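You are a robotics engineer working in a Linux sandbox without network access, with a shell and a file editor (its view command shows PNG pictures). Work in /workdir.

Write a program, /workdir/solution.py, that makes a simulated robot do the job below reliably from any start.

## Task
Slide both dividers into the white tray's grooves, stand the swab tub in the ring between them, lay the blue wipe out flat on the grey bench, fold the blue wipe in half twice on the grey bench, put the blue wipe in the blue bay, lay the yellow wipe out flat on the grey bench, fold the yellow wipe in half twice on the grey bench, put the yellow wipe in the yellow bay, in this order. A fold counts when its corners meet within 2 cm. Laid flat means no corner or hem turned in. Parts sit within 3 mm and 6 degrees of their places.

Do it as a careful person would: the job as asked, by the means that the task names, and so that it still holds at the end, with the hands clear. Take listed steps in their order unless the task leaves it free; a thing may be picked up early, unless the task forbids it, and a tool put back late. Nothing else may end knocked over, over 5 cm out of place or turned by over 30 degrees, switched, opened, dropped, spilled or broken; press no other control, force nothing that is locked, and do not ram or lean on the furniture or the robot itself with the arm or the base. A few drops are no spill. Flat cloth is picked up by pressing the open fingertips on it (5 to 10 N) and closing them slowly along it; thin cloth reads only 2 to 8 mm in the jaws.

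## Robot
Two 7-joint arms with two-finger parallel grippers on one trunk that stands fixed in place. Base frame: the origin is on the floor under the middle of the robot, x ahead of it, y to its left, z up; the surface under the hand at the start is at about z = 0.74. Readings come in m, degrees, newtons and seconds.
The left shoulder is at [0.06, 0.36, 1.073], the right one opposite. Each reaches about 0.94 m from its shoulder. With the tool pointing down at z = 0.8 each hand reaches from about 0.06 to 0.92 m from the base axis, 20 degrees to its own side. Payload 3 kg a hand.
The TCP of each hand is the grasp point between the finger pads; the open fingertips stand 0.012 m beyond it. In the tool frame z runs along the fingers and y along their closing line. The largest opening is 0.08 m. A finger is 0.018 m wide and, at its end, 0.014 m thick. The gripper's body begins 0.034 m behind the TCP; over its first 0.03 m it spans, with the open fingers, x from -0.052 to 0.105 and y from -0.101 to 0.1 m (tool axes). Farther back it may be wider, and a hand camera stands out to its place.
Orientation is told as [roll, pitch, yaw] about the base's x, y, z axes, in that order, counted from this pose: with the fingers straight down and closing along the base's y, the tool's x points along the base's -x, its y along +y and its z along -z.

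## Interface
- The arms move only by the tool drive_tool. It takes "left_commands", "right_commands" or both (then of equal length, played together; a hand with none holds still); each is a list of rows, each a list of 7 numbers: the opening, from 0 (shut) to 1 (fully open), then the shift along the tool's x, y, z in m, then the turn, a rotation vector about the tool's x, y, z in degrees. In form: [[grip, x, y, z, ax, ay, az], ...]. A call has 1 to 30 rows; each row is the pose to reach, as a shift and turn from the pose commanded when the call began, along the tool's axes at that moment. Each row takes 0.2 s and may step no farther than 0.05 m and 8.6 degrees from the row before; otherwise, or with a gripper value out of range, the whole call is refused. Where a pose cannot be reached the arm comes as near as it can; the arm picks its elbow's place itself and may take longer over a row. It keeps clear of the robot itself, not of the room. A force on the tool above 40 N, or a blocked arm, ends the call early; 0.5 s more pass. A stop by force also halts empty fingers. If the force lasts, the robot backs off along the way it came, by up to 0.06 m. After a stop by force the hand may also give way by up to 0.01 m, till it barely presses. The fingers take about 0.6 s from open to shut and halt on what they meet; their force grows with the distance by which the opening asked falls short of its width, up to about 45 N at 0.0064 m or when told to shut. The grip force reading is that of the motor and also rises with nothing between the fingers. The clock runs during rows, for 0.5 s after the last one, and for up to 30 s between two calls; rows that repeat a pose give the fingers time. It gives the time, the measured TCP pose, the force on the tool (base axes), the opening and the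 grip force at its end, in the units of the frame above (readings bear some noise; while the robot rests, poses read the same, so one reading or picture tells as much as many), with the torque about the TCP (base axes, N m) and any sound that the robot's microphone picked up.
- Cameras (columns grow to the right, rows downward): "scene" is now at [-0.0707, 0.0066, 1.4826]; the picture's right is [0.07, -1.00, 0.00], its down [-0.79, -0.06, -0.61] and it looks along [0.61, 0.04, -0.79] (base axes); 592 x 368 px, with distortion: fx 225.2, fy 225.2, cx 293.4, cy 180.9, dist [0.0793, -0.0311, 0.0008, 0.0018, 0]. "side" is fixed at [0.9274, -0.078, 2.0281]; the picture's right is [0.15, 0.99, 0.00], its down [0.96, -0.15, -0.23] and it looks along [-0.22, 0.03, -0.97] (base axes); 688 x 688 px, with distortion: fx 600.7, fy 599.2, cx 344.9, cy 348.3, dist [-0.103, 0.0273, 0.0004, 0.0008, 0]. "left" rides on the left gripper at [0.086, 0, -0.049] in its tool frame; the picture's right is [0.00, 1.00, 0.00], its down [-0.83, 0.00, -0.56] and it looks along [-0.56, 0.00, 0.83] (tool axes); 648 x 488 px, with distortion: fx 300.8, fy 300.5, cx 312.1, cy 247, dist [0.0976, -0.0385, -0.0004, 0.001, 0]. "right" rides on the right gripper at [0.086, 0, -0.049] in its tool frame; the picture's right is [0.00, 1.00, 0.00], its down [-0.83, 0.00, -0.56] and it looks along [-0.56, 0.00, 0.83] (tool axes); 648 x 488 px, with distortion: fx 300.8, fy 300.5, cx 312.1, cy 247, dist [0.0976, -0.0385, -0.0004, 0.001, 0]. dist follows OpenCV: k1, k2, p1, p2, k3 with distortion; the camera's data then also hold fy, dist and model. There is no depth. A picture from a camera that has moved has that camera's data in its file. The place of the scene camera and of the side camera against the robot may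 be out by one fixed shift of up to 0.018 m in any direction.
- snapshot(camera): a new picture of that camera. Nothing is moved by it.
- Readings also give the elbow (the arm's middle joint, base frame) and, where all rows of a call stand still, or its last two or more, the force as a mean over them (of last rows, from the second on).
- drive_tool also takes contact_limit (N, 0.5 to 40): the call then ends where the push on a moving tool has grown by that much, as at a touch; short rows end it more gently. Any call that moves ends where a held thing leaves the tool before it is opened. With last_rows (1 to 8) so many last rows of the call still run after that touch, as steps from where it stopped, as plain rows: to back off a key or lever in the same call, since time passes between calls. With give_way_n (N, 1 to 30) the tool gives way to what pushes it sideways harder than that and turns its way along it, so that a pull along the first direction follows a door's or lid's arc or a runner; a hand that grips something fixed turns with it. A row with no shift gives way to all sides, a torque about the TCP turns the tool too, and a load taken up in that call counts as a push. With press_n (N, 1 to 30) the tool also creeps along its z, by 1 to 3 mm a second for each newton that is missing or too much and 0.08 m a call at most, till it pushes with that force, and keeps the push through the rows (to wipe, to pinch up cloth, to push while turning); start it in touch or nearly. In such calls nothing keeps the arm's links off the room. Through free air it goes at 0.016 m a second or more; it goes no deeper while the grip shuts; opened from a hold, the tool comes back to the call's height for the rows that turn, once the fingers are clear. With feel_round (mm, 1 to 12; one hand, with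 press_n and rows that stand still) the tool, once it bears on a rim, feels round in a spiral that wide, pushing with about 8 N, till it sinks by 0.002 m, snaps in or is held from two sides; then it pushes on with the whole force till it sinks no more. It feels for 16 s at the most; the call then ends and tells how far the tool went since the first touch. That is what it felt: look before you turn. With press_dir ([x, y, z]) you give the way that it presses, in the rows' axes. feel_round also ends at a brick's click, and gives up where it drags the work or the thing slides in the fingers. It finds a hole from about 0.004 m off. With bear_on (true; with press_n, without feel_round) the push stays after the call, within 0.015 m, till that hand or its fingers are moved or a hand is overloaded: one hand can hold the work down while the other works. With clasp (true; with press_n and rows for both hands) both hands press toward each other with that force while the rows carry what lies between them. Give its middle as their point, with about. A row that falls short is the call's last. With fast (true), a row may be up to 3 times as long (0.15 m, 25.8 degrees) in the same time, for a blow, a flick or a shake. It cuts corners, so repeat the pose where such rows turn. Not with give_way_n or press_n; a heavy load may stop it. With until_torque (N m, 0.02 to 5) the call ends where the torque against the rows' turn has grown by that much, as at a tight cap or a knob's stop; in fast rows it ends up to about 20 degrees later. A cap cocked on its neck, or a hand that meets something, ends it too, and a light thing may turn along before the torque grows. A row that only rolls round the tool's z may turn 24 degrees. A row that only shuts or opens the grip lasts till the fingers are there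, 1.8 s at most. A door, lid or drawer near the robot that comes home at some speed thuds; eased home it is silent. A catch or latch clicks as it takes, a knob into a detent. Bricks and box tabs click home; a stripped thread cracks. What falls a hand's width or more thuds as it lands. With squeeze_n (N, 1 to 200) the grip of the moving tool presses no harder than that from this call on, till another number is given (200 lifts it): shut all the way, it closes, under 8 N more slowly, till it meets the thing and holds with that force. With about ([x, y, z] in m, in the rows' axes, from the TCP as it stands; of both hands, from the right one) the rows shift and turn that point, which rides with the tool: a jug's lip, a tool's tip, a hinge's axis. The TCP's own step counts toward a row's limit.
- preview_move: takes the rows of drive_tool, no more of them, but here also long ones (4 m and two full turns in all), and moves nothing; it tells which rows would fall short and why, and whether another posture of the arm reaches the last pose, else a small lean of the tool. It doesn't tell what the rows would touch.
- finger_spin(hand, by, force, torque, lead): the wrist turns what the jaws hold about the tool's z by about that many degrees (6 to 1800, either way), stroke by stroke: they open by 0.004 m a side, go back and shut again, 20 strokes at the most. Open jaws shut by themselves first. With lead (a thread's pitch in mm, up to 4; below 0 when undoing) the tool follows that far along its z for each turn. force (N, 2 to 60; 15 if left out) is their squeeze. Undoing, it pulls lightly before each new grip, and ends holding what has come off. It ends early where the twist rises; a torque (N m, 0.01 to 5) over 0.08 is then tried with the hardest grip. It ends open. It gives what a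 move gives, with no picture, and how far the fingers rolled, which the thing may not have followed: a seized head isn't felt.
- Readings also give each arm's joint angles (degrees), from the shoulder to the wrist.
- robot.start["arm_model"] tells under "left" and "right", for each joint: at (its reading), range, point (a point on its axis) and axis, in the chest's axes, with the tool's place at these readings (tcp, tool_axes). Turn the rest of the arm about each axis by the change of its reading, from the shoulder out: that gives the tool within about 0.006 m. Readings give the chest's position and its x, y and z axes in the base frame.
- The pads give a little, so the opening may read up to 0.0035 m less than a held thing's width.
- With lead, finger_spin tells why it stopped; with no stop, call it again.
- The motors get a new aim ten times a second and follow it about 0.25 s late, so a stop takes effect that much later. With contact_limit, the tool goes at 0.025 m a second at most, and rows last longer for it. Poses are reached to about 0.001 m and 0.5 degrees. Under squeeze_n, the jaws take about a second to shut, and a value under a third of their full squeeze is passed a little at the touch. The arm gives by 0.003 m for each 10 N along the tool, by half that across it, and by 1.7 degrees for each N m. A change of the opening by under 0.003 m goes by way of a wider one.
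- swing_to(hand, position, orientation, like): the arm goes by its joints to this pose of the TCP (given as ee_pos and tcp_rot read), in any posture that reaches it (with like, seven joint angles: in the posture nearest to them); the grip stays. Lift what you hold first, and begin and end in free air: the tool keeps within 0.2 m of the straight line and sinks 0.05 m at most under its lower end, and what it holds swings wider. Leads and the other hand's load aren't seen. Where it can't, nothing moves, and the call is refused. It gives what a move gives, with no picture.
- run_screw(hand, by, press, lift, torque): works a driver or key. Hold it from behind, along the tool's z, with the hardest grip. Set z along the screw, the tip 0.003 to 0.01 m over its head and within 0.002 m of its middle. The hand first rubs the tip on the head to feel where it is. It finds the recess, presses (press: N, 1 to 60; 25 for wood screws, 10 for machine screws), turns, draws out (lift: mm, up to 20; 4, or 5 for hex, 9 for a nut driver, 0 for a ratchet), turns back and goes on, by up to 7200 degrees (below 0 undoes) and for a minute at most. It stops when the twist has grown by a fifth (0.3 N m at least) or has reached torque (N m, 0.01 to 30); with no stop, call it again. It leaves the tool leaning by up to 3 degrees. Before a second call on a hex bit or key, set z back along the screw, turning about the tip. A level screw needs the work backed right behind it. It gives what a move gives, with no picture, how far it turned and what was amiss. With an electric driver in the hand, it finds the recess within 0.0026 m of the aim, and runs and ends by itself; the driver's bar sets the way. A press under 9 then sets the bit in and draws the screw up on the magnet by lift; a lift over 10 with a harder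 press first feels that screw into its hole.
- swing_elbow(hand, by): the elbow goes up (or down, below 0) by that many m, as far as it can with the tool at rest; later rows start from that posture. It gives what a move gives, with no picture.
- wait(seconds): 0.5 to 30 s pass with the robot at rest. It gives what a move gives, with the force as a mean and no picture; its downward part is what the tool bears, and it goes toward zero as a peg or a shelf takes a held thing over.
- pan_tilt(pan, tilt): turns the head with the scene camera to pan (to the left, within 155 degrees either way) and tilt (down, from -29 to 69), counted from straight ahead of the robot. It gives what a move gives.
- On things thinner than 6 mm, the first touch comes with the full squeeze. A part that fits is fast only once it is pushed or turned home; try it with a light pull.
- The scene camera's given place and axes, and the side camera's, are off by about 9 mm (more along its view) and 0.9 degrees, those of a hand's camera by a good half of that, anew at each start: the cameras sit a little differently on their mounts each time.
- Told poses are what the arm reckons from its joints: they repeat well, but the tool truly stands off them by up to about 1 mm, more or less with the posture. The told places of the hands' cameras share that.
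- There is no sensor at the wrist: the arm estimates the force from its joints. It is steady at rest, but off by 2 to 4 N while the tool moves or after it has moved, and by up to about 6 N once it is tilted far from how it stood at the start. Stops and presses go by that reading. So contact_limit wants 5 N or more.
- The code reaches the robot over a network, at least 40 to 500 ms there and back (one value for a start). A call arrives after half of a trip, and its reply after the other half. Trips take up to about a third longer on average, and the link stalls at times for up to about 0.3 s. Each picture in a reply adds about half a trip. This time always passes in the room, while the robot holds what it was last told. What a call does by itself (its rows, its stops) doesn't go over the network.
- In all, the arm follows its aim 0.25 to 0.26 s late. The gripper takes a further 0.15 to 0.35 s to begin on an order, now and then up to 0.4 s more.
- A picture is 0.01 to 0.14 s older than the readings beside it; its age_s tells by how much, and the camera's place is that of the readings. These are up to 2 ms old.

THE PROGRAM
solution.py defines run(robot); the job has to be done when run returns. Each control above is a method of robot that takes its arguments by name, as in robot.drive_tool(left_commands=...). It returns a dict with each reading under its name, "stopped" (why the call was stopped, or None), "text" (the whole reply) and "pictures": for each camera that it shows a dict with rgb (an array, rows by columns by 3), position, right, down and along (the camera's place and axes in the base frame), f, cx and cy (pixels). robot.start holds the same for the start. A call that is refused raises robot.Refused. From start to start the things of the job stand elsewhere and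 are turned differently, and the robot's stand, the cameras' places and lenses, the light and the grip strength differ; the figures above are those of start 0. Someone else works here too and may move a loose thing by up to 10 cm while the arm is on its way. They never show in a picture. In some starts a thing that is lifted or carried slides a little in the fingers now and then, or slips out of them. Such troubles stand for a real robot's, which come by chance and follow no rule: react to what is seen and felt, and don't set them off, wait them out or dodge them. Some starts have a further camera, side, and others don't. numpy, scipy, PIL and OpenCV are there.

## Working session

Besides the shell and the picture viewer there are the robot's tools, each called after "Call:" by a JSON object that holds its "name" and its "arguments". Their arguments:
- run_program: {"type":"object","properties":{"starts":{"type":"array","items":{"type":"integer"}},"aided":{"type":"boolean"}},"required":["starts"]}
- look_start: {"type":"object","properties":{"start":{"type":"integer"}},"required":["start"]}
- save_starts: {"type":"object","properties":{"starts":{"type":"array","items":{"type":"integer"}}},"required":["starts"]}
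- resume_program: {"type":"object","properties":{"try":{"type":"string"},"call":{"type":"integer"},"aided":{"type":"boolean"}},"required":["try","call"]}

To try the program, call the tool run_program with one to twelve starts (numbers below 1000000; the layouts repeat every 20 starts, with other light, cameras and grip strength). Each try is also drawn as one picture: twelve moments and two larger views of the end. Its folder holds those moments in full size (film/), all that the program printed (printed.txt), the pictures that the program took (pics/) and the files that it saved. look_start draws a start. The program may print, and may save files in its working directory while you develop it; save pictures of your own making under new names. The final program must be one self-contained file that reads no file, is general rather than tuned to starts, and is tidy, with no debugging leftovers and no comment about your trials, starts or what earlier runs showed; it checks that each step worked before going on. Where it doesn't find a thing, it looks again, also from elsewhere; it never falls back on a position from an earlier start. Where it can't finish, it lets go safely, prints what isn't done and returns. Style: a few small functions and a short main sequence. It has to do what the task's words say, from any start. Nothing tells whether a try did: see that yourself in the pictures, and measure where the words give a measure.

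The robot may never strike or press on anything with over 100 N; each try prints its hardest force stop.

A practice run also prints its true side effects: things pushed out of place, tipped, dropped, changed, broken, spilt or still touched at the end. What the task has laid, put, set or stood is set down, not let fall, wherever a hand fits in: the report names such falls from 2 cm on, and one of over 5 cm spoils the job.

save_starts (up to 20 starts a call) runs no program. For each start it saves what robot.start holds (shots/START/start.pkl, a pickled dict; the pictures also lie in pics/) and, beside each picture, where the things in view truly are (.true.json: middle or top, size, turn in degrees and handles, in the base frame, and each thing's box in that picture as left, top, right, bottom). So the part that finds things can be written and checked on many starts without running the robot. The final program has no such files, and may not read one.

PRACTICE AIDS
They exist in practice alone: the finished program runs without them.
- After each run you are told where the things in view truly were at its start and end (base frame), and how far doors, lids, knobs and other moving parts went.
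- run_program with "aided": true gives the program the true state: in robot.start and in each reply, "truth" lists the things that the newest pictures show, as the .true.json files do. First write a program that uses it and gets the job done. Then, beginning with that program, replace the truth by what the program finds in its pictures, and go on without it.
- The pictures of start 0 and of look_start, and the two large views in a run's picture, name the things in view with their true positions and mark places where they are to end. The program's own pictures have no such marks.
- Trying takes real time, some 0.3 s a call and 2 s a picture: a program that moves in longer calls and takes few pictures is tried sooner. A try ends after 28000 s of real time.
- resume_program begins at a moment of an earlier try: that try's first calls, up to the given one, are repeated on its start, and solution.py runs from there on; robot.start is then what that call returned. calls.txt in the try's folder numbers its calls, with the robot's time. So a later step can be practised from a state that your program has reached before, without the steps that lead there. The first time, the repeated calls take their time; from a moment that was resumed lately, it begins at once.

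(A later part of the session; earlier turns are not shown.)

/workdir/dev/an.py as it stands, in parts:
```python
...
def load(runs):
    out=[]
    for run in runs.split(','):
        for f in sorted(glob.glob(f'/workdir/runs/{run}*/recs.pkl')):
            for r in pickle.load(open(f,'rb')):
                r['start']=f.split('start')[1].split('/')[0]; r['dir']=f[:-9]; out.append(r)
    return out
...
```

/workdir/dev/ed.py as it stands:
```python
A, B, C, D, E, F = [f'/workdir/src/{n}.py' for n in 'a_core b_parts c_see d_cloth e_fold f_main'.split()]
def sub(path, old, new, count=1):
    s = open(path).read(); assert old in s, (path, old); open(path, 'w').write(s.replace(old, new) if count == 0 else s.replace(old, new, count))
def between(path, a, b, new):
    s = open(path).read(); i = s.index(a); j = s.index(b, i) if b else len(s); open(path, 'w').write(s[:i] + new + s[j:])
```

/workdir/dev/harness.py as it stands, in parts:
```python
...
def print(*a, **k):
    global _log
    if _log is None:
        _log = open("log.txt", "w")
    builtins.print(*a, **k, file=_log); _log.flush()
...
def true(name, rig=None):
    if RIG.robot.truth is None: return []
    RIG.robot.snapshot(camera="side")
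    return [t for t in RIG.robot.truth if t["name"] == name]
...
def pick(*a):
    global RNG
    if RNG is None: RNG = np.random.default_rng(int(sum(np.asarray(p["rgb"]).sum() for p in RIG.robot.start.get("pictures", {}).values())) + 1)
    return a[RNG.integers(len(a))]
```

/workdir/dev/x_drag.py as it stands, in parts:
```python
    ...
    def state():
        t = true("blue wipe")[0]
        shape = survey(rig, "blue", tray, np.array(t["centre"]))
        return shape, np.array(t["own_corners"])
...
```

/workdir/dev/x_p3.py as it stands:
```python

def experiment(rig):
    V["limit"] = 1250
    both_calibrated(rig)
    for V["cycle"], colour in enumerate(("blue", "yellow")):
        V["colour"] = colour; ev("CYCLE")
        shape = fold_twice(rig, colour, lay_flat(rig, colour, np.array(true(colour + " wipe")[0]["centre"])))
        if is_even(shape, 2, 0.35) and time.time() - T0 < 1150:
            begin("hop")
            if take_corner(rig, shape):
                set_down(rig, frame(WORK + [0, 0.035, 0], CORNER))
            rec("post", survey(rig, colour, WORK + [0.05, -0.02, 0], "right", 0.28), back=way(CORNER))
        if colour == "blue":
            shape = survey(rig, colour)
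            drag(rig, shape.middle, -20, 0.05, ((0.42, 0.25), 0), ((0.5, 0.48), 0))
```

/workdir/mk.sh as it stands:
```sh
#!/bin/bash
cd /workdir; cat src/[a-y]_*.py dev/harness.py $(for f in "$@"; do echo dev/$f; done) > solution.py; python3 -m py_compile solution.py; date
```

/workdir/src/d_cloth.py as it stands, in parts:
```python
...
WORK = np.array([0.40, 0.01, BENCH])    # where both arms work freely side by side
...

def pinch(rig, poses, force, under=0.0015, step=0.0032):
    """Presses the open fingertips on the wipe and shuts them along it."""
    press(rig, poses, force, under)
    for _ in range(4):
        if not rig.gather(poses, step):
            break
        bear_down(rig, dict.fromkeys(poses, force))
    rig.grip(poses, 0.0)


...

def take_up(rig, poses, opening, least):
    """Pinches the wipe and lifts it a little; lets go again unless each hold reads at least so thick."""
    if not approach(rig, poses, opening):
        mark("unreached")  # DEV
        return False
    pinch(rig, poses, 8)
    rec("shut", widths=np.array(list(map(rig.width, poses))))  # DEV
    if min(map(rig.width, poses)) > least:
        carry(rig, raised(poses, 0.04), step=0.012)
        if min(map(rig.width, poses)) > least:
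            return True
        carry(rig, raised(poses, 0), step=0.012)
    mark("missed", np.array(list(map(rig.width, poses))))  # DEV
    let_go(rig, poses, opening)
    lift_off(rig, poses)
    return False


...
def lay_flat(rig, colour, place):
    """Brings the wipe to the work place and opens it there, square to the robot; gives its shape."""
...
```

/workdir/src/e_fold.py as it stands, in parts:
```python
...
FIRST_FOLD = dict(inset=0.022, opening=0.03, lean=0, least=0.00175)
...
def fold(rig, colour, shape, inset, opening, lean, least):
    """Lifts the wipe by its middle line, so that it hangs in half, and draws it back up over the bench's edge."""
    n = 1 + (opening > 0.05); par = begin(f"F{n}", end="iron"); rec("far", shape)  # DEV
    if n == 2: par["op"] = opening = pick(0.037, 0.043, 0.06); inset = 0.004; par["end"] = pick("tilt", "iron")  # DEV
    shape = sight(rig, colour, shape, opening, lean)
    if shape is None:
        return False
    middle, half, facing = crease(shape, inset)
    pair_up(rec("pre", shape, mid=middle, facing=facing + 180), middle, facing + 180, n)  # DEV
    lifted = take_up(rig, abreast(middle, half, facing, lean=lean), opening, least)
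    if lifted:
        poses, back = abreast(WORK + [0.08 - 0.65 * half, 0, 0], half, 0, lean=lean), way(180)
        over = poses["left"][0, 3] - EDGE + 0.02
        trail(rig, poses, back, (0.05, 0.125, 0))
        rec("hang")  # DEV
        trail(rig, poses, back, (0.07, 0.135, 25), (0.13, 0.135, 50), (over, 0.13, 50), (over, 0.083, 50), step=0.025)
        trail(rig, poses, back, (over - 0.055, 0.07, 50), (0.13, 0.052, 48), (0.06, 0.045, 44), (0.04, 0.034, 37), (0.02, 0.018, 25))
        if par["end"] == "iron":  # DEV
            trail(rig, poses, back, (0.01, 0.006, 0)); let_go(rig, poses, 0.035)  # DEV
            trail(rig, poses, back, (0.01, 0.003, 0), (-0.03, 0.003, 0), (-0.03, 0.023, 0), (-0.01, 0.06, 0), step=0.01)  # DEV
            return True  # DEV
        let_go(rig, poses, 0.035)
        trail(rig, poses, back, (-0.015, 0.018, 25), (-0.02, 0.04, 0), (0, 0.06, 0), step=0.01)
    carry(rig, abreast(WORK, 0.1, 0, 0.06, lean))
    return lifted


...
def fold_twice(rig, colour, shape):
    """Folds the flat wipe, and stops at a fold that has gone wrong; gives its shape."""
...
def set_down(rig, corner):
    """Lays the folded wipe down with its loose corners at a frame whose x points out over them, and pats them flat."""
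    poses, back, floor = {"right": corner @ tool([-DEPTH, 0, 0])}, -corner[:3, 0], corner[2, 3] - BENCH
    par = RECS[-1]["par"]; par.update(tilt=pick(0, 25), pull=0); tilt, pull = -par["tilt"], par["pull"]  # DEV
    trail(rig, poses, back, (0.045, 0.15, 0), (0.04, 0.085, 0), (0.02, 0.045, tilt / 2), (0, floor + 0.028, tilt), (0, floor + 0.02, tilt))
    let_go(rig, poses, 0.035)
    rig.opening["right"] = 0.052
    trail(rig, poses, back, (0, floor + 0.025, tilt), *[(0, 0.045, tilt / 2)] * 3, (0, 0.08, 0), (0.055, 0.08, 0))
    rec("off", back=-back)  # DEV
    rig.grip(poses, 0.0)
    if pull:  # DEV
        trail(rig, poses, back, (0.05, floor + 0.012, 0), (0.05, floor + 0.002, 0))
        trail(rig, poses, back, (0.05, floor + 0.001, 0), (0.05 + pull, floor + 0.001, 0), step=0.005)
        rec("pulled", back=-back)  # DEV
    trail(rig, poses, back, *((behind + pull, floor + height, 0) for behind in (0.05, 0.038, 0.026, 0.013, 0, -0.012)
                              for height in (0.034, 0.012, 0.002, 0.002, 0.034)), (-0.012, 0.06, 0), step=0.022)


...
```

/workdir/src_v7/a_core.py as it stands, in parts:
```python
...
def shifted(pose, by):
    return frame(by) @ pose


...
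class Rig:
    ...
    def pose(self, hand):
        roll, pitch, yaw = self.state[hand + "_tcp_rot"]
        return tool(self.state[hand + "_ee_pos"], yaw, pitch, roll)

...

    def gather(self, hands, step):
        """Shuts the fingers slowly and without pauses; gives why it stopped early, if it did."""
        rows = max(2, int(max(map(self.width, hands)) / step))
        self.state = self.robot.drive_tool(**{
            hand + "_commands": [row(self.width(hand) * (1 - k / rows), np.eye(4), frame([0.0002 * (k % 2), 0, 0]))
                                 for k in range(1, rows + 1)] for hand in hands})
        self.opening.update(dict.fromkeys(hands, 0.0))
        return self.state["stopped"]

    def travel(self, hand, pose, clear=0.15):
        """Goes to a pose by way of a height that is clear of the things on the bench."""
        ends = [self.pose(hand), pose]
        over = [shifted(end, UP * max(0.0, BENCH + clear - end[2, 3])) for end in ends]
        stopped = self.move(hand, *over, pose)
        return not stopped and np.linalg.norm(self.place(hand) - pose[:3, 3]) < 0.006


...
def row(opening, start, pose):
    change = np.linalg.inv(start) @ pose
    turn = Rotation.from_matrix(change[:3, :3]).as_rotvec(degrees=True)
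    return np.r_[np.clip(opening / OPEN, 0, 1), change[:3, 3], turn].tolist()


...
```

```bash
cd /workdir; cat dev/x_p2.py; grep -n -i "rise\|ease\|unload" dev/x_*.py src_v*/d_cloth.py | cut -c1-170 | head -20; cat dev/flp.py
```

```text
def experiment(rig):
    V["limit"] = 1500
    both_calibrated(rig)
    for V["cycle"], colour in enumerate(("blue", "yellow")):
        V["colour"] = colour; ev("CYCLE")
        shape = lay_flat(rig, colour, np.array(true(colour + " wipe")[0]["centre"]))
        for _ in range(3):
            done = fold(rig, colour, shape, **FIRST_FOLD)
            shape = survey(rig, colour); rec("post", shape)
            if done: break
        shape = turn_lengthwise(rig, colour, shape)
        for n, at in enumerate([0, 0.06125, -0.06125] * 3 if shape else []):
            if time.time() - T0 > 1450: return
            p = begin("P", op=pick(0.026, 0.034, 0.042, 0.058, 0.063), force=pick(4, 9, 18), inset=pick(0.004, 0.017), shut=pick(0.0, 0.0035))
            C = np.array(true(colour + " wipe")[0]["own_corners"])
            far = C[:, 0].argsort(); facing = heading(C[far[2:]].sum(0) - C[far[:2]].sum(0))
            edge = C.mean(0) + at * way(facing)
            pair_up(C, C.mean(0), facing + 180, 2)
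            half = (0.109 - p["inset"]) / 2
            poses = abreast(edge - (p["inset"] + half) * way(facing + 90), half, facing, lean=9)
            RECS[-1].update(n=n, at=at, pre=dict(C=C, mid=edge, facing=facing + 180))
            approach(rig, poses, p["op"], 0.04)
            press(rig, poses, p["force"])
            rows = int(p["op"] / 0.0032)
            rig.state = rig.robot.drive_tool(**{hand + "_commands": [row(w, np.eye(4), frame([0.0002 * (k % 2), 0, 0])) for k, w in enumerate(np.linspace(p["op"], p["shut"], rows + 1))][1:] for hand in HANDS})
            rig.opening.update(dict.fromkeys(HANDS, p["shut"]))
            rig.grip(HANDS, p["shut"])
            RECS[-1]["shut"] = dict(widths=np.array(list(map(rig.width, poses))))
            carry(rig, raised(poses, 0.03), step=0.012)
            rec("held", widths=np.array(list(map(rig.width, poses))))
            carry(rig, raised(poses, -0.001), step=0.012)
            rig.grip(HANDS, OPEN, 6)
            lift_off(rig, poses, 0.03)
            for shift in (0,):
                rig.grip(HANDS, 0.04); carry(rig, raised(poses, -0.001), step=0.012); rig.grip(HANDS, OPEN, 3); lift_off(rig, poses, 0.03)
        carry(rig, abreast(WORK, 0.1, 0, 0.06, 9))
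        if colour == "blue":
            shape = survey(rig, colour)
            drag(rig, shape.middle, -20, OPEN, ((0.42, 0.25), 0), ((0.5, 0.48), 0))
dev/x_b5.py:8:def crease(shape, inset):
dev/x_b5.py:13:    middle, half, facing = crease(shape, inset)
dev/x_b5.py:21:    middle, half, facing = crease(shape, 0.022)
dev/x_b5.py:50:    middle, half, facing = crease(shape, 0.017)
dev/x_common.py:129:def rise(rig, by=0.06):
dev/x_common.py:154:    rise(rig, 0.03)
dev/x_common.py:160:        rise(rig, 0.03)
dev/x_common.py:174:    rise(rig)
dev/x_common.py:190:    rise(rig, 0.04)
dev/x_mid.py:34:        rise(rig, 0.03)
dev/x_mid.py:42:    rise(rig, 0.08)
dev/x_sd.py:16:    rise(rig, 0.04)
dev/x_sd.py:47:    rise(rig, 0.07)
dev/x_slide.py:64:        rise(rig, 0.04)
from t6 import *
import re
ims=[]
for spec in sys.argv[2:]:
    st,a,b=spec.split(':'); d=glob.glob(f'/workdir/runs/{sys.argv[1]}_start{st}')[0]
    V=views(dict(dir=d)); L=[l for l in open(d+'/events.txt') if 'even?' not in l]
    seen=[(int(re.search(r'#(\d+)',l)[1]),l.split()[3],' '.join(L[i+1].split()[:2]) if i+1<len(L) else '') for i,l in enumerate(L) if 'see#' in l]
    for k,share,act in seen[int(a):int(b) if b else None]:
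        v=V[k]; vw=S.View(dict(v['pic'],rgb=cv2.imread(v['file'])[...,::-1]),v['fix'])
        g=np.indices((300,300))*0.00115
        P=np.dstack([0.575-g[0],0.185-g[1],np.full((300,300),0.745)])
        im=cv2.remap(bgr(vw),np.float32(vw.pixels(P)),None,cv2.INTER_CUBIC)
        im=np.uint8(np.clip(im*(190/np.percentile(im,97)),0,255))
        cv2.putText(im,f"{st} {share} {act}",(4,16),0,0.55,(255,255,255),1); ims.append(im)
import os
sheet(ims,cols=int(os.environ.get("C",10)),w=int(os.environ.get("W",196)))
```

```bash
cd /workdir; d=$(ls -d runs/052_start181*); grep -n "EV" $d/log.txt | tail -12 | cut -c1-150; python3 - <<'E'
import pickle,glob
R=pickle.load(open(glob.glob('/workdir/runs/052_start181*/recs.pkl')[0],'rb'))
print([(r['kind'],{k:v['n'] for k,v in r.items() if isinstance(v,dict) and 'n' in v}) for r in R][-2:])
E
```

```text
199:EV     even? 0 0.906 [248,234,211,242] 9 7
206:EV scrape 186
209:EV   see#37 t366 share 0.99 true 1.0 [242,243,246,242,347,342] 0.746
210:EV     even? 0 0.991 [241,245,241,245] 5 6
232:EV   see#42 t408 share 0.51 true 0.51 [6,244,2,248,249,243] 0.749
233:EV     even? 1 0.506 [122,249,121,244] 2 3
240:EV slide -89 0.04
243:EV   see#43 t422 share 0.51 true 0.51 [5,245,2,248,249,244] 0.748
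244:EV     even? 1 0.506 [248,122,245,122] 2 2
266:EV   see#48 t468 share 0.26 true 0.26 [7,8,4,7,6,5] 0.758
267:EV     even? 2 0.258 [125,123,124,122] 2 3
285:EV   see#51 t513 share 0.26 true 0.26 [5,8,9,9,9,5] 0.757
[('F2', {'far': 201, 'pre': 204, 'shut': 211, 'hang': 214, 'post': 222}), ('hop', {'pre': 222, 'shut': 229, 'off': 234, 'post': 239})]
```

```bash
cd /workdir; cp -r src src_v8; cd dev; PYTHONPATH=. python3 - <<'E'
from ed import *
between(A,'    def gather(self, hands, step):','    def travel(','''    def gather(self, hands, step, rise=0.0):
        """Shuts the fingers slowly and without pauses, rising toward the end; gives why it stopped early, if it did."""
        rows = max(2, int(max(map(self.width, hands)) / step))
        self.state = self.robot.drive_tool(**{
            hand + "_commands": [row(width, self.pose(hand), shifted(self.pose(hand), [0, 0.0002 * (k % 2), np.interp(width, (0.006, 0.022), (rise, 0))]))
                                 for k, width in enumerate(np.linspace(self.width(hand), 0, rows + 1))][1:] for hand in hands})
        self.opening.update(dict.fromkeys(hands, 0.0))
        return self.state["stopped"]

''')
sub(D,'def pinch(rig, poses, force, under=0.0015, step=0.0032):','def pinch(rig, poses, force, under=0.0015, step=0.0032, rise=0.0):')
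sub(D,'if not rig.gather(poses, step):','if not rig.gather(poses, step, rise):')
sub(D,'def take_up(rig, poses, opening, least):','def take_up(rig, poses, opening, least, rise=0.0):')
sub(D,'    pinch(rig, poses, 8)\n','    pinch(rig, poses, 8, rise=rise)\n')
between(E,'    if n == 2: par["op"]','    shape = sight','''    rise = 0  # DEV
    if n == 2: par["rise"] = rise = pick(0.004, 0.007, 0.01); par["op"] = opening = 0.064; inset = 0.012  # DEV
''')
sub(E,'lean=lean), opening, least)','lean=lean), opening, least, rise)')
sub(E,'tilt=pick(0, 25)','tilt=25')
sub('x_p3.py','''        shape = fold_twice(rig, colour, lay_flat(rig, colour, np.array(true(colour + " wipe")[0]["centre"])))
''','''        shape = fold_twice(rig, colour, lay_flat(rig, colour, np.array(true(colour + " wipe")[0]["centre"])))
        if shape.share > 0.9: FIRST_FOLD["opening"] = 0.036; shape = fold_twice(rig, colour, lay_flat(rig, colour, WORK)); FIRST_FOLD["opening"] = 0.03
''')
E
cd ..; ./mk.sh x_p3.py; sed -n 245,256p $(ls -d runs/052_start181*)/log.txt | cut -c1-330
```

```text
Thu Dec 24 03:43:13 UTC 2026
[202] t426.3  l:[0.3901,0.0912,0.8787][0.1,-8.8,-85.5] F[-0.3,1.1,0.5] w0.0601 ey0.31 j[0,0,39,154,18,20,-63] r:[0.4035,-0.0739,0.8783][0.2,-8.9,94.8] F[0.5,0.4,-2.1] w0.0601 ey-0.28 j[82,4,-41,149,25,24,-76]
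[203] snap left #44
[204] snap right #45
[205] t429.1  l:[0.3937,0.0639,0.8083][-0.1,-9.0,-85.3] F[0.5,1.3,1.0] w0.0601 ey0.30 j[6,18,29,150,-12,8,-39] r:[0.4035,-0.0472,0.8091][-0.2,-9.0,94.8] F[-0.5,0.1,0.5] w0.0601 ey-0.19 j[77,20,-30,142,53,20,-95]
[206] t430.3  l:[0.3945,0.0638,0.7724][0.0,-9.1,-84.8] F[-0.4,1.2,0.1] w0.0601 ey0.28 j[14,24,19,148,-16,3,-35] r:[0.4033,-0.0479,0.7719][-0.3,-9.0,94.8] F[-0.5,-1.4,1.3] w0.0601 ey-0.17 j[74,27,-25,139,63,19,-104]
[207] t432.3  l:[0.3938,0.0641,0.7555][-0.1,-9.1,-85.3] F[-0.7,1.7,9.1] w0.0601 ey0.27 j[17,27,16,147,-17,0,-35] r:[0.4039,-0.0475,0.7549][-0.1,-8.9,94.8] F[-1.1,-0.9,7.0] w0.0601 ey-0.17 j[65,28,-16,138,63,15,-104]
[208] t433.3  l:[0.3939,0.0641,0.7555][-0.1,-9.0,-85.3] F[-1.0,1.9,8.0] w0.0601 ey0.27 j[17,27,16,147,-17,1,-35] r:[0.404,-0.0475,0.7549][-0.1,-8.9,94.7] F[-1.4,-0.7,6.5] w0.0598 ey-0.17 j[65,28,-17,138,63,15,-104]
[209] t441.3  l:[0.3934,0.0637,0.7556][0.0,-9.1,-85.5] F[-0.5,2.2,7.6] w0.0043 ey0.27 j[18,27,16,147,-17,0,-35] r:[0.4039,-0.0473,0.7549][0.2,-8.9,94.9] F[-2.1,0.7,6.8] w0.0036 ey-0.17 j[65,28,-16,138,62,16,-104]
[210] t442.4  l:[0.3934,0.0637,0.7556][0.0,-9.1,-85.5] F[-0.5,2.2,7.5] w0.0043 ey0.27 j[18,27,16,147,-17,0,-35] r:[0.4039,-0.0473,0.7549][0.2,-8.9,94.9] F[-2.4,0.7,6.8] w0.0036 ey-0.17 j[65,28,-16,138,62,16,-104]
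[211] snap side #46
[212] t444.5  l:[0.3937,0.0647,0.7919][0.1,-9.1,-84.9] F[-0.1,0.3,0.3] w0.0043 ey0.29 j[10,20,24,149,-15,5,-36] r:[0.4028,-0.0477,0.7915][0.3,-8.9,94.5] F[0.3,1.7,-0.9] w0.0036 ey-0.19 j[69,22,-22,141,53,18,-96]
[213] t446.6  l:[0.3944,0.0659,0.8793][-0.1,-8.9,-89.8] F[0.0,0.7,-0.6] w0.0043 ey0.31 j[-13,3,53,151,10,20,-59] r:[0.3935,-0.0469,0.8791][0.0,-9.1,90.1] F[-1.1,0.8,0.1] w0.0036 ey-0.28 j[80,5,-35,148,25,22,-68]
```

Call:
{"name": "run_program", "arguments": {"starts": [175,176,177,178,181,182,183,184,186,188,192,193], "aided": true}}

```text
start 175: the program ran to its end; ended at 543 s after 261 calls; force stops 1, the hardest at 46 N; side effects: none; picture: runs/053_start175/film.png
truly, at the start (base frame, m): red divider middle [0.836, -0.243, 0.774], turned -87.0 degrees; red divider middle [0.88, -0.24, 0.774], turned -87.0 degrees; swab tub middle [0.742, -0.016, 0.785], turned -27.0 degrees; blue wipe middle [0.704, 0.385, 0.758], its own corners [[0.626, 0.411, 0.741], [0.629, 0.341, 0.741], [0.719, 0.281, 0.748], [0.771, 0.466, 0.745]], 34% lying open; grey bench top [0.62, 0.052, 0.74], turned -90.0 degrees; blue bay top [0.64, -0.187, 0.744], turned 180.0 degrees; yellow wipe middle [0.727, 0.099, 0.754], its own corners [[0.78, 0.037, 0.744], [0.81, 0.172, 0.762], [0.651, 0.188, 0.741], [0.68, -0.018, 0.749]], 47% lying open; yellow bay top [0.64, -0.409, 0.744], turned 180.0 degrees; white tray middle [0.64, -0.298, 0.762], turned 180.0 degrees
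truly, at the end (base frame, m): red divider middle [0.836, -0.243, 0.774], turned -87.0 degrees; red divider middle [0.88, -0.24, 0.774], turned -87.0 degrees; swab tub middle [0.395, -0.224, 0.761], turned 106.0 degrees; blue wipe middle [0.5, 0.48, 0.745], its own corners [[0.429, 0.533, 0.745], [0.444, 0.535, 0.746], [0.445, 0.538, 0.741], [0.445, 0.535, 0.75]], 26% lying open; grey bench top [0.62, 0.052, 0.74], turned -90.0 degrees; blue bay top [0.64, -0.187, 0.744], turned 180.0 degrees; yellow wipe middle [0.371, 0.017, 0.743], its own corners [[0.295, -0.097, 0.744], [0.336, 0.145, 0.745], [0.332, 0.15, 0.743], [0.294, -0.093, 0.743]], 50% lying open; yellow bay top [0.64, -0.409, 0.744], turned 180.0 degrees; white tray middle [0.64, -0.298, 0.762], turned 180.0 degrees; black slotted rest middle [0.858, -0.242, 0.75], turned -87.0 degrees
                                                                                           ^^^^^^^^^^^^^^^^^^^^^^^^^^^
<run_path>.Failed: out of time

real 1330 elbows [0.4849, -0.3639]

start 176: the program ran to its end; ended at 432 s after 228 calls; force stops 0; side effects: none; picture: runs/053_start176/film.png
truly, at the start (base frame, m): red divider middle [0.796, -0.301, 0.774], turned -90.0 degrees; red divider middle [0.84, -0.301, 0.774], turned -90.0 degrees; swab tub middle [0.855, -0.048, 0.785], turned -7.0 degrees; blue wipe middle [0.686, 0.396, 0.759], its own corners [[0.643, 0.464, 0.741], [0.614, 0.391, 0.741], [0.625, 0.317, 0.741], [0.797, 0.415, 0.744]], 33% lying open; grey bench top [0.62, 0.052, 0.74], turned -90.0 degrees; blue bay top [0.64, -0.187, 0.744], turned 180.0 degrees; yellow wipe middle [0.732, 0.106, 0.754], its own corners [[0.76, 0.086, 0.741], [0.786, 0.18, 0.743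], [0.654, 0.189, 0.741], [0.687, -0.017, 0.743]], 40% lying open; yellow bay top [0.64, -0.409, 0.744], turned 180.0 degrees; white tray middle [0.64, -0.298, 0.762], turned 180.0 degrees; black slotted rest middle [0.818, -0.301, 0.75], turned -90.0 degrees
truly, at the end (base frame, m): red divider middle [0.796, -0.301, 0.774], turned -90.0 degrees; red divider middle [0.84, -0.301, 0.774], turned -90.0 degrees; swab tub middle [0.855, -0.048, 0.785], turned -7.0 degrees; blue wipe middle [0.505, 0.48, 0.745], its own corners [[0.441, 0.541, 0.743], [0.459, 0.541, 0.744], [0.457, 0.543, 0.742], [0.454, 0.545, 0.75]], 26% lying open; grey bench top [0.62, 0.052, 0.74], turned -90.0 degrees; blue bay top [0.64, -0.187, 0.744], turned 180.0 degrees; yellow wipe middle [0.439, 0.009, 0.745], its own corners [[0.386, 0.074, 0.747], [0.386, 0.07, 0.743], [0.37, 0.053, 0.741], [0.387, 0.062, 0.741]], 27% lying open; yellow bay top [0.64, -0.409, 0.744], turned 180.0 degrees; white tray middle [0.64, -0.298, 0.762], turned 180.0 degrees
real 1206 elbows [0.4902, -0.3591]

start 177: the program ran to its end; ended at 477 s after 224 calls; force stops 2, the hardest at 40 N; side effects: none; picture: runs/053_start177/film.png
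truly, at the start (base frame, m): red divider middle [0.856, -0.325, 0.774], turned -53.0 degrees; red divider middle [0.891, -0.299, 0.774], turned -53.0 degrees; swab tub middle [0.793, -0.125, 0.785], turned 86.0 degrees; blue wipe middle [0.652, 0.39, 0.758], its own corners [[0.584, 0.457, 0.741], [0.569, 0.367, 0.741], [0.661, 0.302, 0.743], [0.733, 0.456, 0.745]], 33% lying open; grey bench top [0.62, 0.052, 0.74], turned -90.0 degrees; blue bay top [0.64, -0.187, 0.744], turned 180.0 degrees; yellow wipe middle [0.72, 0.12, 0.757], its own corners [[0.754, 0.069, 0.743], [0.795, 0.185, 0.758], [0.707, 0.203, 0.741], [0.666, 0.018, 0.744]], 37% lying open; yellow bay top [0.64, -0.409, 0.744], turned 180.0 degrees; white tray middle [0.64, -0.298, 0.762], turned 180.0 degrees; black slotted rest middle [0.873, -0.312, 0.75], turned -53.0 degrees
truly, at the end (base frame, m): red divider middle [0.856, -0.325, 0.774], turned -53.0 degrees; red divider middle [0.891, -0.299, 0.774], turned -53.0 degrees; swab tub middle [0.793, -0.125, 0.785], turned 86.0 degrees; blue wipe middle [0.498, 0.481, 0.744], its own corners [[0.43, 0.531, 0.743], [0.437, 0.537, 0.741], [0.437, 0.536, 0.753], [0.432, 0.532, 0.746]], 26% lying open; grey bench top [0.62, 0.052, 0.74], turned -90.0 degrees; blue bay top [0.64, -0.187, 0.744], turned 180.0 degrees; yellow wipe middle [0.457, -0.007, 0.744], its own corners [[0.403, 0.051, 0.754], [0.395, 0.047, 0.75], [0.394, 0.047, 0.748], [0.397, 0.052, 0.742]], 26% lying open; yellow bay top [0.64, -0.409, 0.744], turned 180.0 degrees; white tray middle [0.64, -0.298, 0.762], turned 180.0 degrees
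real 1223 elbows [0.482, -0.362]

start 178: the program ran to its end; ended at 415 s after 221 calls; force stops 0; side effects: none; picture: runs/053_start178/film.png
truly, at the start (base frame, m): red divider middle [0.795, -0.219, 0.774], turned -106.0 degrees; red divider middle [0.838, -0.232, 0.774], turned -106.0 degrees; swab tub middle [0.768, -0.033, 0.785], turned 166.0 degrees; blue wipe middle [0.593, 0.392, 0.759], its own corners [[0.52, 0.401, 0.741], [0.545, 0.333, 0.741], [0.597, 0.306, 0.741], [0.656, 0.477, 0.746]], 32% lying open; grey bench top [0.62, 0.052, 0.74], turned -90.0 degrees; blue bay top [0.64, -0.187, 0.744], turned 180.0 degrees; yellow wipe middle [0.724, 0.104, 0.756], its own corners [[0.761, 0.054, 0.742], [0.811, 0.145, 0.77], [0.66, 0.213, 0.741], [0.656, 0.001, 0.744]], 41% lying open; yellow bay top [0.64, -0.409, 0.744], turned 180.0 degrees; white tray middle [0.64, -0.298, 0.762], turned 180.0 degrees; black slotted rest middle [0.816, -0.225, 0.75], turned -106.0 degrees
truly, at the end (base frame, m): red divider middle [0.795, -0.219, 0.774], turned -106.0 degrees; red divider middle [0.838, -0.232, 0.774], turned -106.0 degrees; swab tub middle [0.768, -0.033, 0.785], turned 166.0 degrees; blue wipe middle [0.499, 0.482, 0.744], its own corners [[0.435, 0.537, 0.742], [0.444, 0.541, 0.745], [0.449, 0.543, 0.745], [0.438, 0.536, 0.747]], 27% lying open; grey bench top [0.62, 0.052, 0.74], turned -90.0 degrees; blue bay top [0.64, -0.187, 0.744], turned 180.0 degrees; yellow wipe middle [0.43, 0.01, 0.744], its own corners [[0.37, 0.069, 0.752], [0.372, 0.067, 0.743], [0.369, 0.065, 0.741], [0.385, 0.072, 0.741]], 27% lying open; yellow bay top [0.64, -0.409, 0.744], turned 180.0 degrees; white tray middle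 [0.64, -0.298, 0.762], turned 180.0 degrees
real 1179 elbows [0.4859, -0.3631]

start 181: the program ran to its end; ended at 496 s after 233 calls; force stops 0; side effects: none; picture: runs/053_start181/film.png
truly, at the start (base frame, m): red divider middle [0.843, -0.231, 0.774], turned -113.0 degrees; red divider middle [0.883, -0.248, 0.774], turned -113.0 degrees; swab tub middle [0.779, -0.055, 0.785], turned -73.0 degrees; blue wipe middle [0.677, 0.401, 0.758], its own corners [[0.597, 0.415, 0.741], [0.633, 0.354, 0.741], [0.696, 0.306, 0.741], [0.733, 0.494, 0.746]], 33% lying open; grey bench top [0.62, 0.052, 0.74], turned -90.0 degrees; blue bay top [0.64, -0.187, 0.744], turned 180.0 degrees; yellow wipe middle [0.753, 0.086, 0.755], its own corners [[0.783, 0.037, 0.743], [0.818, 0.166, 0.741], [0.717, 0.175, 0.741], [0.715, -0.03, 0.746]], 39% lying open; yellow bay top [0.64, -0.409, 0.744], turned 180.0 degrees; white tray middle [0.64, -0.298, 0.762], turned 180.0 degrees; black slotted rest middle [0.863, -0.239, 0.75], turned -113.0 degrees
truly, at the end (base frame, m): red divider middle [0.843, -0.231, 0.774], turned -113.0 degrees; red divider middle [0.883, -0.248, 0.774], turned -113.0 degrees; swab tub middle [0.779, -0.055, 0.785], turned -73.0 degrees; blue wipe middle [0.5, 0.48, 0.745], its own corners [[0.43, 0.534, 0.748], [0.447, 0.536, 0.743], [0.445, 0.539, 0.741], [0.437, 0.53, 0.753]], 26% lying open; grey bench top [0.62, 0.052, 0.74], turned -90.0 degrees; blue bay top [0.64, -0.187, 0.744], turned 180.0 degrees; yellow wipe middle [0.428, 0.015, 0.745], its own corners [[0.365, 0.071, 0.747], [0.37, 0.07, 0.744], [0.371, 0.074, 0.741], [0.383, 0.077, 0.741]], 25% lying open; yellow bay top [0.64, -0.409, 0.744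], turned 180.0 degrees; white tray middle [0.64, -0.298, 0.762], turned 180.0 degrees
real 1235 elbows [0.5491, -0.3609]

start 182: the program ran to its end; ended at 455 s after 232 calls; force stops 1, the hardest at 40 N; side effects: none; picture: runs/053_start182/film.png
truly, at the start (base frame, m): red divider middle [0.787, -0.265, 0.774], turned -75.0 degrees; red divider middle [0.83, -0.254, 0.774], turned -75.0 degrees; swab tub middle [0.857, -0.039, 0.785], turned -138.0 degrees; blue wipe middle [0.616, 0.391, 0.757], its own corners [[0.575, 0.424, 0.741], [0.547, 0.365, 0.759], [0.615, 0.264, 0.741], [0.724, 0.431, 0.746]], 37% lying open; grey bench top [0.62, 0.052, 0.74], turned -90.0 degrees; blue bay top [0.64, -0.187, 0.744], turned 180.0 degrees; yellow wipe middle [0.771, 0.077, 0.754], its own corners [[0.806, 0.043, 0.742], [0.837, 0.151, 0.751], [0.709, 0.172, 0.741], [0.714, -0.045, 0.744]], 46% lying open; yellow bay top [0.64, -0.409, 0.744], turned 180.0 degrees; white tray middle [0.64, -0.298, 0.762], turned 180.0 degrees; black slotted rest middle [0.809, -0.259, 0.75], turned -75.0 degrees
truly, at the end (base frame, m): red divider middle [0.787, -0.265, 0.774], turned -75.0 degrees; red divider middle [0.83, -0.254, 0.774], turned -75.0 degrees; swab tub middle [0.857, -0.039, 0.785], turned -138.0 degrees; blue wipe middle [0.498, 0.481, 0.744], its own corners [[0.445, 0.544, 0.744], [0.446, 0.545, 0.75], [0.453, 0.55, 0.748], [0.455, 0.549, 0.742]], 26% lying open; grey bench top [0.62, 0.052, 0.74], turned -90.0 degrees; blue bay top [0.64, -0.187, 0.744], turned 180.0 degrees; yellow wipe middle [0.439, 0.012, 0.744], its own corners [[0.379, 0.071, 0.751], [0.381, 0.067, 0.744], [0.376, 0.067, 0.741], [0.385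, 0.069, 0.741]], 26% lying open; yellow bay top [0.64, -0.409, 0.744], turned 180.0 degrees; white tray middle [0.64, -0.298, 0.762], turned 180.0 degrees
real 1240 elbows [0.4769, -0.3691]

start 183: the program ran to its end; ended at 485 s after 237 calls; force stops 1, the hardest at 40 N; side effects: none; picture: runs/053_start183/film.png
truly, at the start (base frame, m): red divider middle [0.795, -0.312, 0.774], turned -96.0 degrees; red divider middle [0.838, -0.316, 0.774], turned -96.0 degrees; swab tub middle [0.788, -0.166, 0.785], turned 70.0 degrees; blue wipe middle [0.693, 0.393, 0.76], its own corners [[0.632, 0.452, 0.741], [0.615, 0.366, 0.741], [0.679, 0.309, 0.741], [0.775, 0.453, 0.745]], 32% lying open; grey bench top [0.62, 0.052, 0.74], turned -90.0 degrees; blue bay top [0.64, -0.187, 0.744], turned 180.0 degrees; yellow wipe middle [0.723, 0.1, 0.756], its own corners [[0.755, 0.063, 0.741], [0.803, 0.145, 0.779], [0.685, 0.211, 0.741], [0.63, 0.009, 0.743]], 42% lying open; yellow bay top [0.64, -0.409, 0.744], turned 180.0 degrees; white tray middle [0.64, -0.298, 0.762], turned 180.0 degrees; black slotted rest middle [0.816, -0.314, 0.75], turned -96.0 degrees
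truly, at the end (base frame, m): red divider middle [0.795, -0.312, 0.774], turned -96.0 degrees; red divider middle [0.838, -0.316, 0.774], turned -96.0 degrees; swab tub middle [0.788, -0.166, 0.785], turned 70.0 degrees; blue wipe middle [0.498, 0.482, 0.745], its own corners [[0.435, 0.544, 0.746], [0.451, 0.544, 0.743], [0.45, 0.541, 0.741], [0.448, 0.547, 0.748]], 26% lying open; grey bench top [0.62, 0.052, 0.74], turned -90.0 degrees; blue bay top [0.64, -0.187, 0.744], turned 180.0 degrees; yellow wipe middle [0.459, -0.006, 0.744], its own corners [[0.409, 0.061, 0.745], [0.408, 0.06, 0.742], [0.392, 0.047, 0.741], [0.408, 0.055, 0.741]], 28% lying open; yellow bay top [0.64, -0.409, 0.744], turned 180.0 degrees; white tray middle [0.64, -0.298, 0.762], turned 180.0 degrees
real 1224 elbows [0.4779, -0.3618]

start 184: the program ran to its end; ended at 497 s after 240 calls; force stops 0; side effects: none; picture: runs/053_start184/film.png
truly, at the start (base frame, m): red divider middle [0.839, -0.273, 0.774], turned -86.0 degrees; red divider middle [0.883, -0.27, 0.774], turned -86.0 degrees; swab tub middle [0.773, -0.015, 0.785], turned -66.0 degrees; blue wipe middle [0.641, 0.398, 0.76], its own corners [[0.567, 0.417, 0.742], [0.586, 0.33, 0.741], [0.659, 0.294, 0.741], [0.713, 0.483, 0.745]], 36% lying open; grey bench top [0.62, 0.052, 0.74], turned -90.0 degrees; blue bay top [0.64, -0.187, 0.744], turned 180.0 degrees; yellow wipe middle [0.701, 0.117, 0.753], its own corners [[0.721, 0.088, 0.747], [0.755, 0.193, 0.742], [0.653, 0.213, 0.741], [0.648, -0.001, 0.743]], 42% lying open; yellow bay top [0.64, -0.409, 0.744], turned 180.0 degrees; white tray middle [0.64, -0.298, 0.762], turned 180.0 degrees; black slotted rest middle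 [0.861, -0.272, 0.75], turned -86.0 degrees
truly, at the end (base frame, m): red divider middle [0.839, -0.273, 0.774], turned -86.0 degrees; red divider middle [0.883, -0.27, 0.774], turned -86.0 degrees; swab tub middle [0.773, -0.015, 0.785], turned -66.0 degrees; blue wipe middle [0.501, 0.483, 0.745], its own corners [[0.435, 0.537, 0.75], [0.447, 0.541, 0.753], [0.446, 0.538, 0.745], [0.438, 0.535, 0.742]], 25% lying open; grey bench top [0.62, 0.052, 0.74], turned -90.0 degrees; blue bay top [0.64, -0.187, 0.744], turned 180.0 degrees; yellow wipe middle [0.439, 0.01, 0.745], its own corners [[0.376, 0.071, 0.745], [0.378, 0.068, 0.742], [0.381, 0.062, 0.741], [0.392, 0.066, 0.741]], 26% lying open; yellow bay top [0.64, -0.409, 0.744], turned 180.0 degrees; white tray middle [0.64, -0.298, 0.762], turned 180.0 degrees
real 1242 elbows [0.476, -0.3729]

start 186: the program ran to its end; ended at 451 s after 237 calls; force stops 0; side effects: none; picture: runs/053_start186/film.png
truly, at the start (base frame, m): red divider middle [0.793, -0.316, 0.774], turned -111.0 degrees; red divider middle [0.834, -0.332, 0.774], turned -111.0 degrees; swab tub middle [0.868, -0.104, 0.785], turned -23.0 degrees; blue wipe middle [0.686, 0.41, 0.756], its own corners [[0.635, 0.464, 0.741], [0.609, 0.399, 0.741], [0.679, 0.289, 0.742], [0.781, 0.454, 0.745]], 35% lying open; grey bench top [0.62, 0.052, 0.74], turned -90.0 degrees; blue bay top [0.64, -0.187, 0.744], turned 180.0 degrees; yellow wipe middle [0.79, 0.094, 0.756], its own corners [[0.83, 0.068, 0.741], [0.836, 0.187, 0.741], [0.764, 0.176, 0.745], [0.741, -0.019, 0.745]], 37% lying open; yellow bay top [0.64, -0.409, 0.744], turned 180.0 degrees; white tray middle [0.64, -0.298, 0.762], turned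 180.0 degrees; black slotted rest middle [0.813, -0.324, 0.75], turned -111.0 degrees
truly, at the end (base frame, m): red divider middle [0.793, -0.316, 0.774], turned -111.0 degrees; red divider middle [0.834, -0.332, 0.774], turned -111.0 degrees; swab tub middle [0.868, -0.104, 0.785], turned -23.0 degrees; blue wipe middle [0.496, 0.482, 0.744], its own corners [[0.428, 0.533, 0.746], [0.439, 0.541, 0.741], [0.438, 0.532, 0.756], [0.429, 0.53, 0.748]], 27% lying open; grey bench top [0.62, 0.052, 0.74], turned -90.0 degrees; blue bay top [0.64, -0.187, 0.744], turned 180.0 degrees; yellow wipe middle [0.458, -0.005, 0.745], its own corners [[0.406, 0.055, 0.752], [0.408, 0.059, 0.749], [0.4, 0.054, 0.744], [0.404, 0.056, 0.741]], 26% lying open; yellow bay top [0.64, -0.409, 0.744], turned 180.0 degrees; white tray middle [0.64, -0.298, 0.762], turned 180.0 degrees
real 1182 elbows [0.4801, -0.3601]

start 188: the program ran to its end; ended at 476 s after 216 calls; force stops 0; side effects: none; picture: runs/053_start188/film.png
truly, at the start (base frame, m): red divider middle [0.791, -0.253, 0.774], turned -87.0 degrees; red divider middle [0.835, -0.251, 0.774], turned -87.0 degrees; swab tub middle [0.765, 0.014, 0.785], turned -134.0 degrees; blue wipe middle [0.636, 0.381, 0.758], its own corners [[0.57, 0.433, 0.741], [0.545, 0.347, 0.741], [0.638, 0.279, 0.741], [0.719, 0.454, 0.745]], 35% lying open; grey bench top [0.62, 0.052, 0.74], turned -90.0 degrees; blue bay top [0.64, -0.187, 0.744], turned 180.0 degrees; yellow wipe middle [0.729, 0.118, 0.755], its own corners [[0.767, 0.065, 0.741], [0.823, 0.164, 0.753], [0.689, 0.229, 0.741], [0.659, 0.021, 0.742]], 41% lying open; yellow bay top [0.64, -0.409, 0.744], turned 180.0 degrees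; white tray middle [0.64, -0.298, 0.762], turned 180.0 degrees; black slotted rest middle [0.813, -0.252, 0.75], turned -87.0 degrees
truly, at the end (base frame, m): red divider middle [0.791, -0.253, 0.774], turned -87.0 degrees; red divider middle [0.835, -0.251, 0.774], turned -87.0 degrees; swab tub middle [0.765, 0.014, 0.785], turned -134.0 degrees; blue wipe middle [0.499, 0.48, 0.744], its own corners [[0.446, 0.542, 0.742], [0.441, 0.537, 0.752], [0.427, 0.529, 0.741], [0.444, 0.538, 0.747]], 26% lying open; grey bench top [0.62, 0.052, 0.74], turned -90.0 degrees; blue bay top [0.64, -0.187, 0.744], turned 180.0 degrees; yellow wipe middle [0.442, 0.014, 0.744], its own corners [[0.388, 0.076, 0.751], [0.386, 0.073, 0.744], [0.386, 0.075, 0.742], [0.392, 0.075, 0.741]], 26% lying open; yellow bay top [0.64, -0.409, 0.744], turned 180.0 degrees; white tray middle [0.64, -0.298, 0.762], turned 180.0 degrees
real 1251 elbows [0.488, -0.3609]

start 192: the program ran to its end; ended at 405 s after 220 calls; force stops 1, the hardest at 40 N; side effects: none; picture: runs/053_start192/film.png
truly, at the start (base frame, m): red divider middle [0.8, -0.335, 0.774], turned -89.0 degrees; red divider middle [0.844, -0.335, 0.774], turned -89.0 degrees; swab tub middle [0.89, -0.102, 0.785], turned 155.0 degrees; blue wipe middle [0.629, 0.415, 0.758], its own corners [[0.563, 0.418, 0.741], [0.585, 0.337, 0.741], [0.665, 0.319, 0.741], [0.689, 0.509, 0.746]], 36% lying open; grey bench top [0.62, 0.052, 0.74], turned -90.0 degrees; blue bay top [0.64, -0.187, 0.744], turned 180.0 degrees; yellow wipe middle [0.722, 0.075, 0.755], its own corners [[0.782, 0.024, 0.744], [0.783, 0.16, 0.756], [0.674, 0.155, 0.741], [0.692, -0.044, 0.745]], 39% lying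 open; yellow bay top [0.64, -0.409, 0.744], turned 180.0 degrees; white tray middle [0.64, -0.298, 0.762], turned 180.0 degrees; black slotted rest middle [0.822, -0.335, 0.75], turned -89.0 degrees
truly, at the end (base frame, m): red divider middle [0.8, -0.335, 0.774], turned -89.0 degrees; red divider middle [0.844, -0.335, 0.774], turned -89.0 degrees; swab tub middle [0.89, -0.102, 0.785], turned 155.0 degrees; blue wipe middle [0.496, 0.482, 0.744], its own corners [[0.431, 0.535, 0.744], [0.442, 0.541, 0.741], [0.438, 0.54, 0.753], [0.434, 0.539, 0.747]], 27% lying open; grey bench top [0.62, 0.052, 0.74], turned -90.0 degrees; blue bay top [0.64, -0.187, 0.744], turned 180.0 degrees; yellow wipe middle [0.454, -0.012, 0.746], its own corners [[0.393, 0.043, 0.752], [0.395, 0.042, 0.746], [0.403, 0.043, 0.743], [0.398, 0.045, 0.741]], 25% lying open; yellow bay top [0.64, -0.409, 0.744], turned 180.0 degrees; white tray middle [0.64, -0.298, 0.762], turned 180.0 degrees
real 1071 elbows [0.482, -0.3631]

start 193: the program ran to its end; ended at 532 s after 223 calls; force stops 1, the hardest at 40 N; side effects: none; picture: runs/053_start193/film.png
truly, at the start (base frame, m): red divider middle [0.806, -0.373, 0.774], turned -117.0 degrees; red divider middle [0.845, -0.394, 0.774], turned -117.0 degrees; swab tub middle [0.716, -0.089, 0.785], turned -150.0 degrees; blue wipe middle [0.717, 0.312, 0.758], its own corners [[0.645, 0.371, 0.744], [0.645, 0.277, 0.741], [0.7, 0.226, 0.743], [0.807, 0.375, 0.746]], 34% lying open; grey bench top [0.62, 0.002, 0.74], turned -90.0 degrees; blue bay top [0.64, -0.237, 0.744], turned 180.0 degrees; yellow wipe middle [0.721, 0.026, 0.756], its own corners [[0.733, -0.03, 0.741], [0.812, 0.035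, 0.773], [0.68, 0.143, 0.741], [0.634, -0.059, 0.742]], 40% lying open; yellow bay top [0.64, -0.459, 0.744], turned 180.0 degrees; white tray middle [0.64, -0.348, 0.762], turned 180.0 degrees
truly, at the end (base frame, m): red divider middle [0.806, -0.373, 0.774], turned -117.0 degrees; red divider middle [0.845, -0.394, 0.774], turned -117.0 degrees; swab tub middle [0.716, -0.089, 0.785], turned -150.0 degrees; blue wipe middle [0.501, 0.48, 0.746], its own corners [[0.439, 0.53, 0.741], [0.471, 0.547, 0.747], [0.48, 0.562, 0.741], [0.459, 0.538, 0.75]], 26% lying open; grey bench top [0.62, 0.002, 0.74], turned -90.0 degrees; blue bay top [0.64, -0.237, 0.744], turned 180.0 degrees; yellow wipe middle [0.443, 0.013, 0.744], its own corners [[0.387, 0.075, 0.745], [0.387, 0.071, 0.743], [0.387, 0.073, 0.742], [0.392, 0.074, 0.741]], 27% lying open; yellow bay top [0.64, -0.459, 0.744], turned 180.0 degrees
real 1385 elbows [0.479, -0.377]
```

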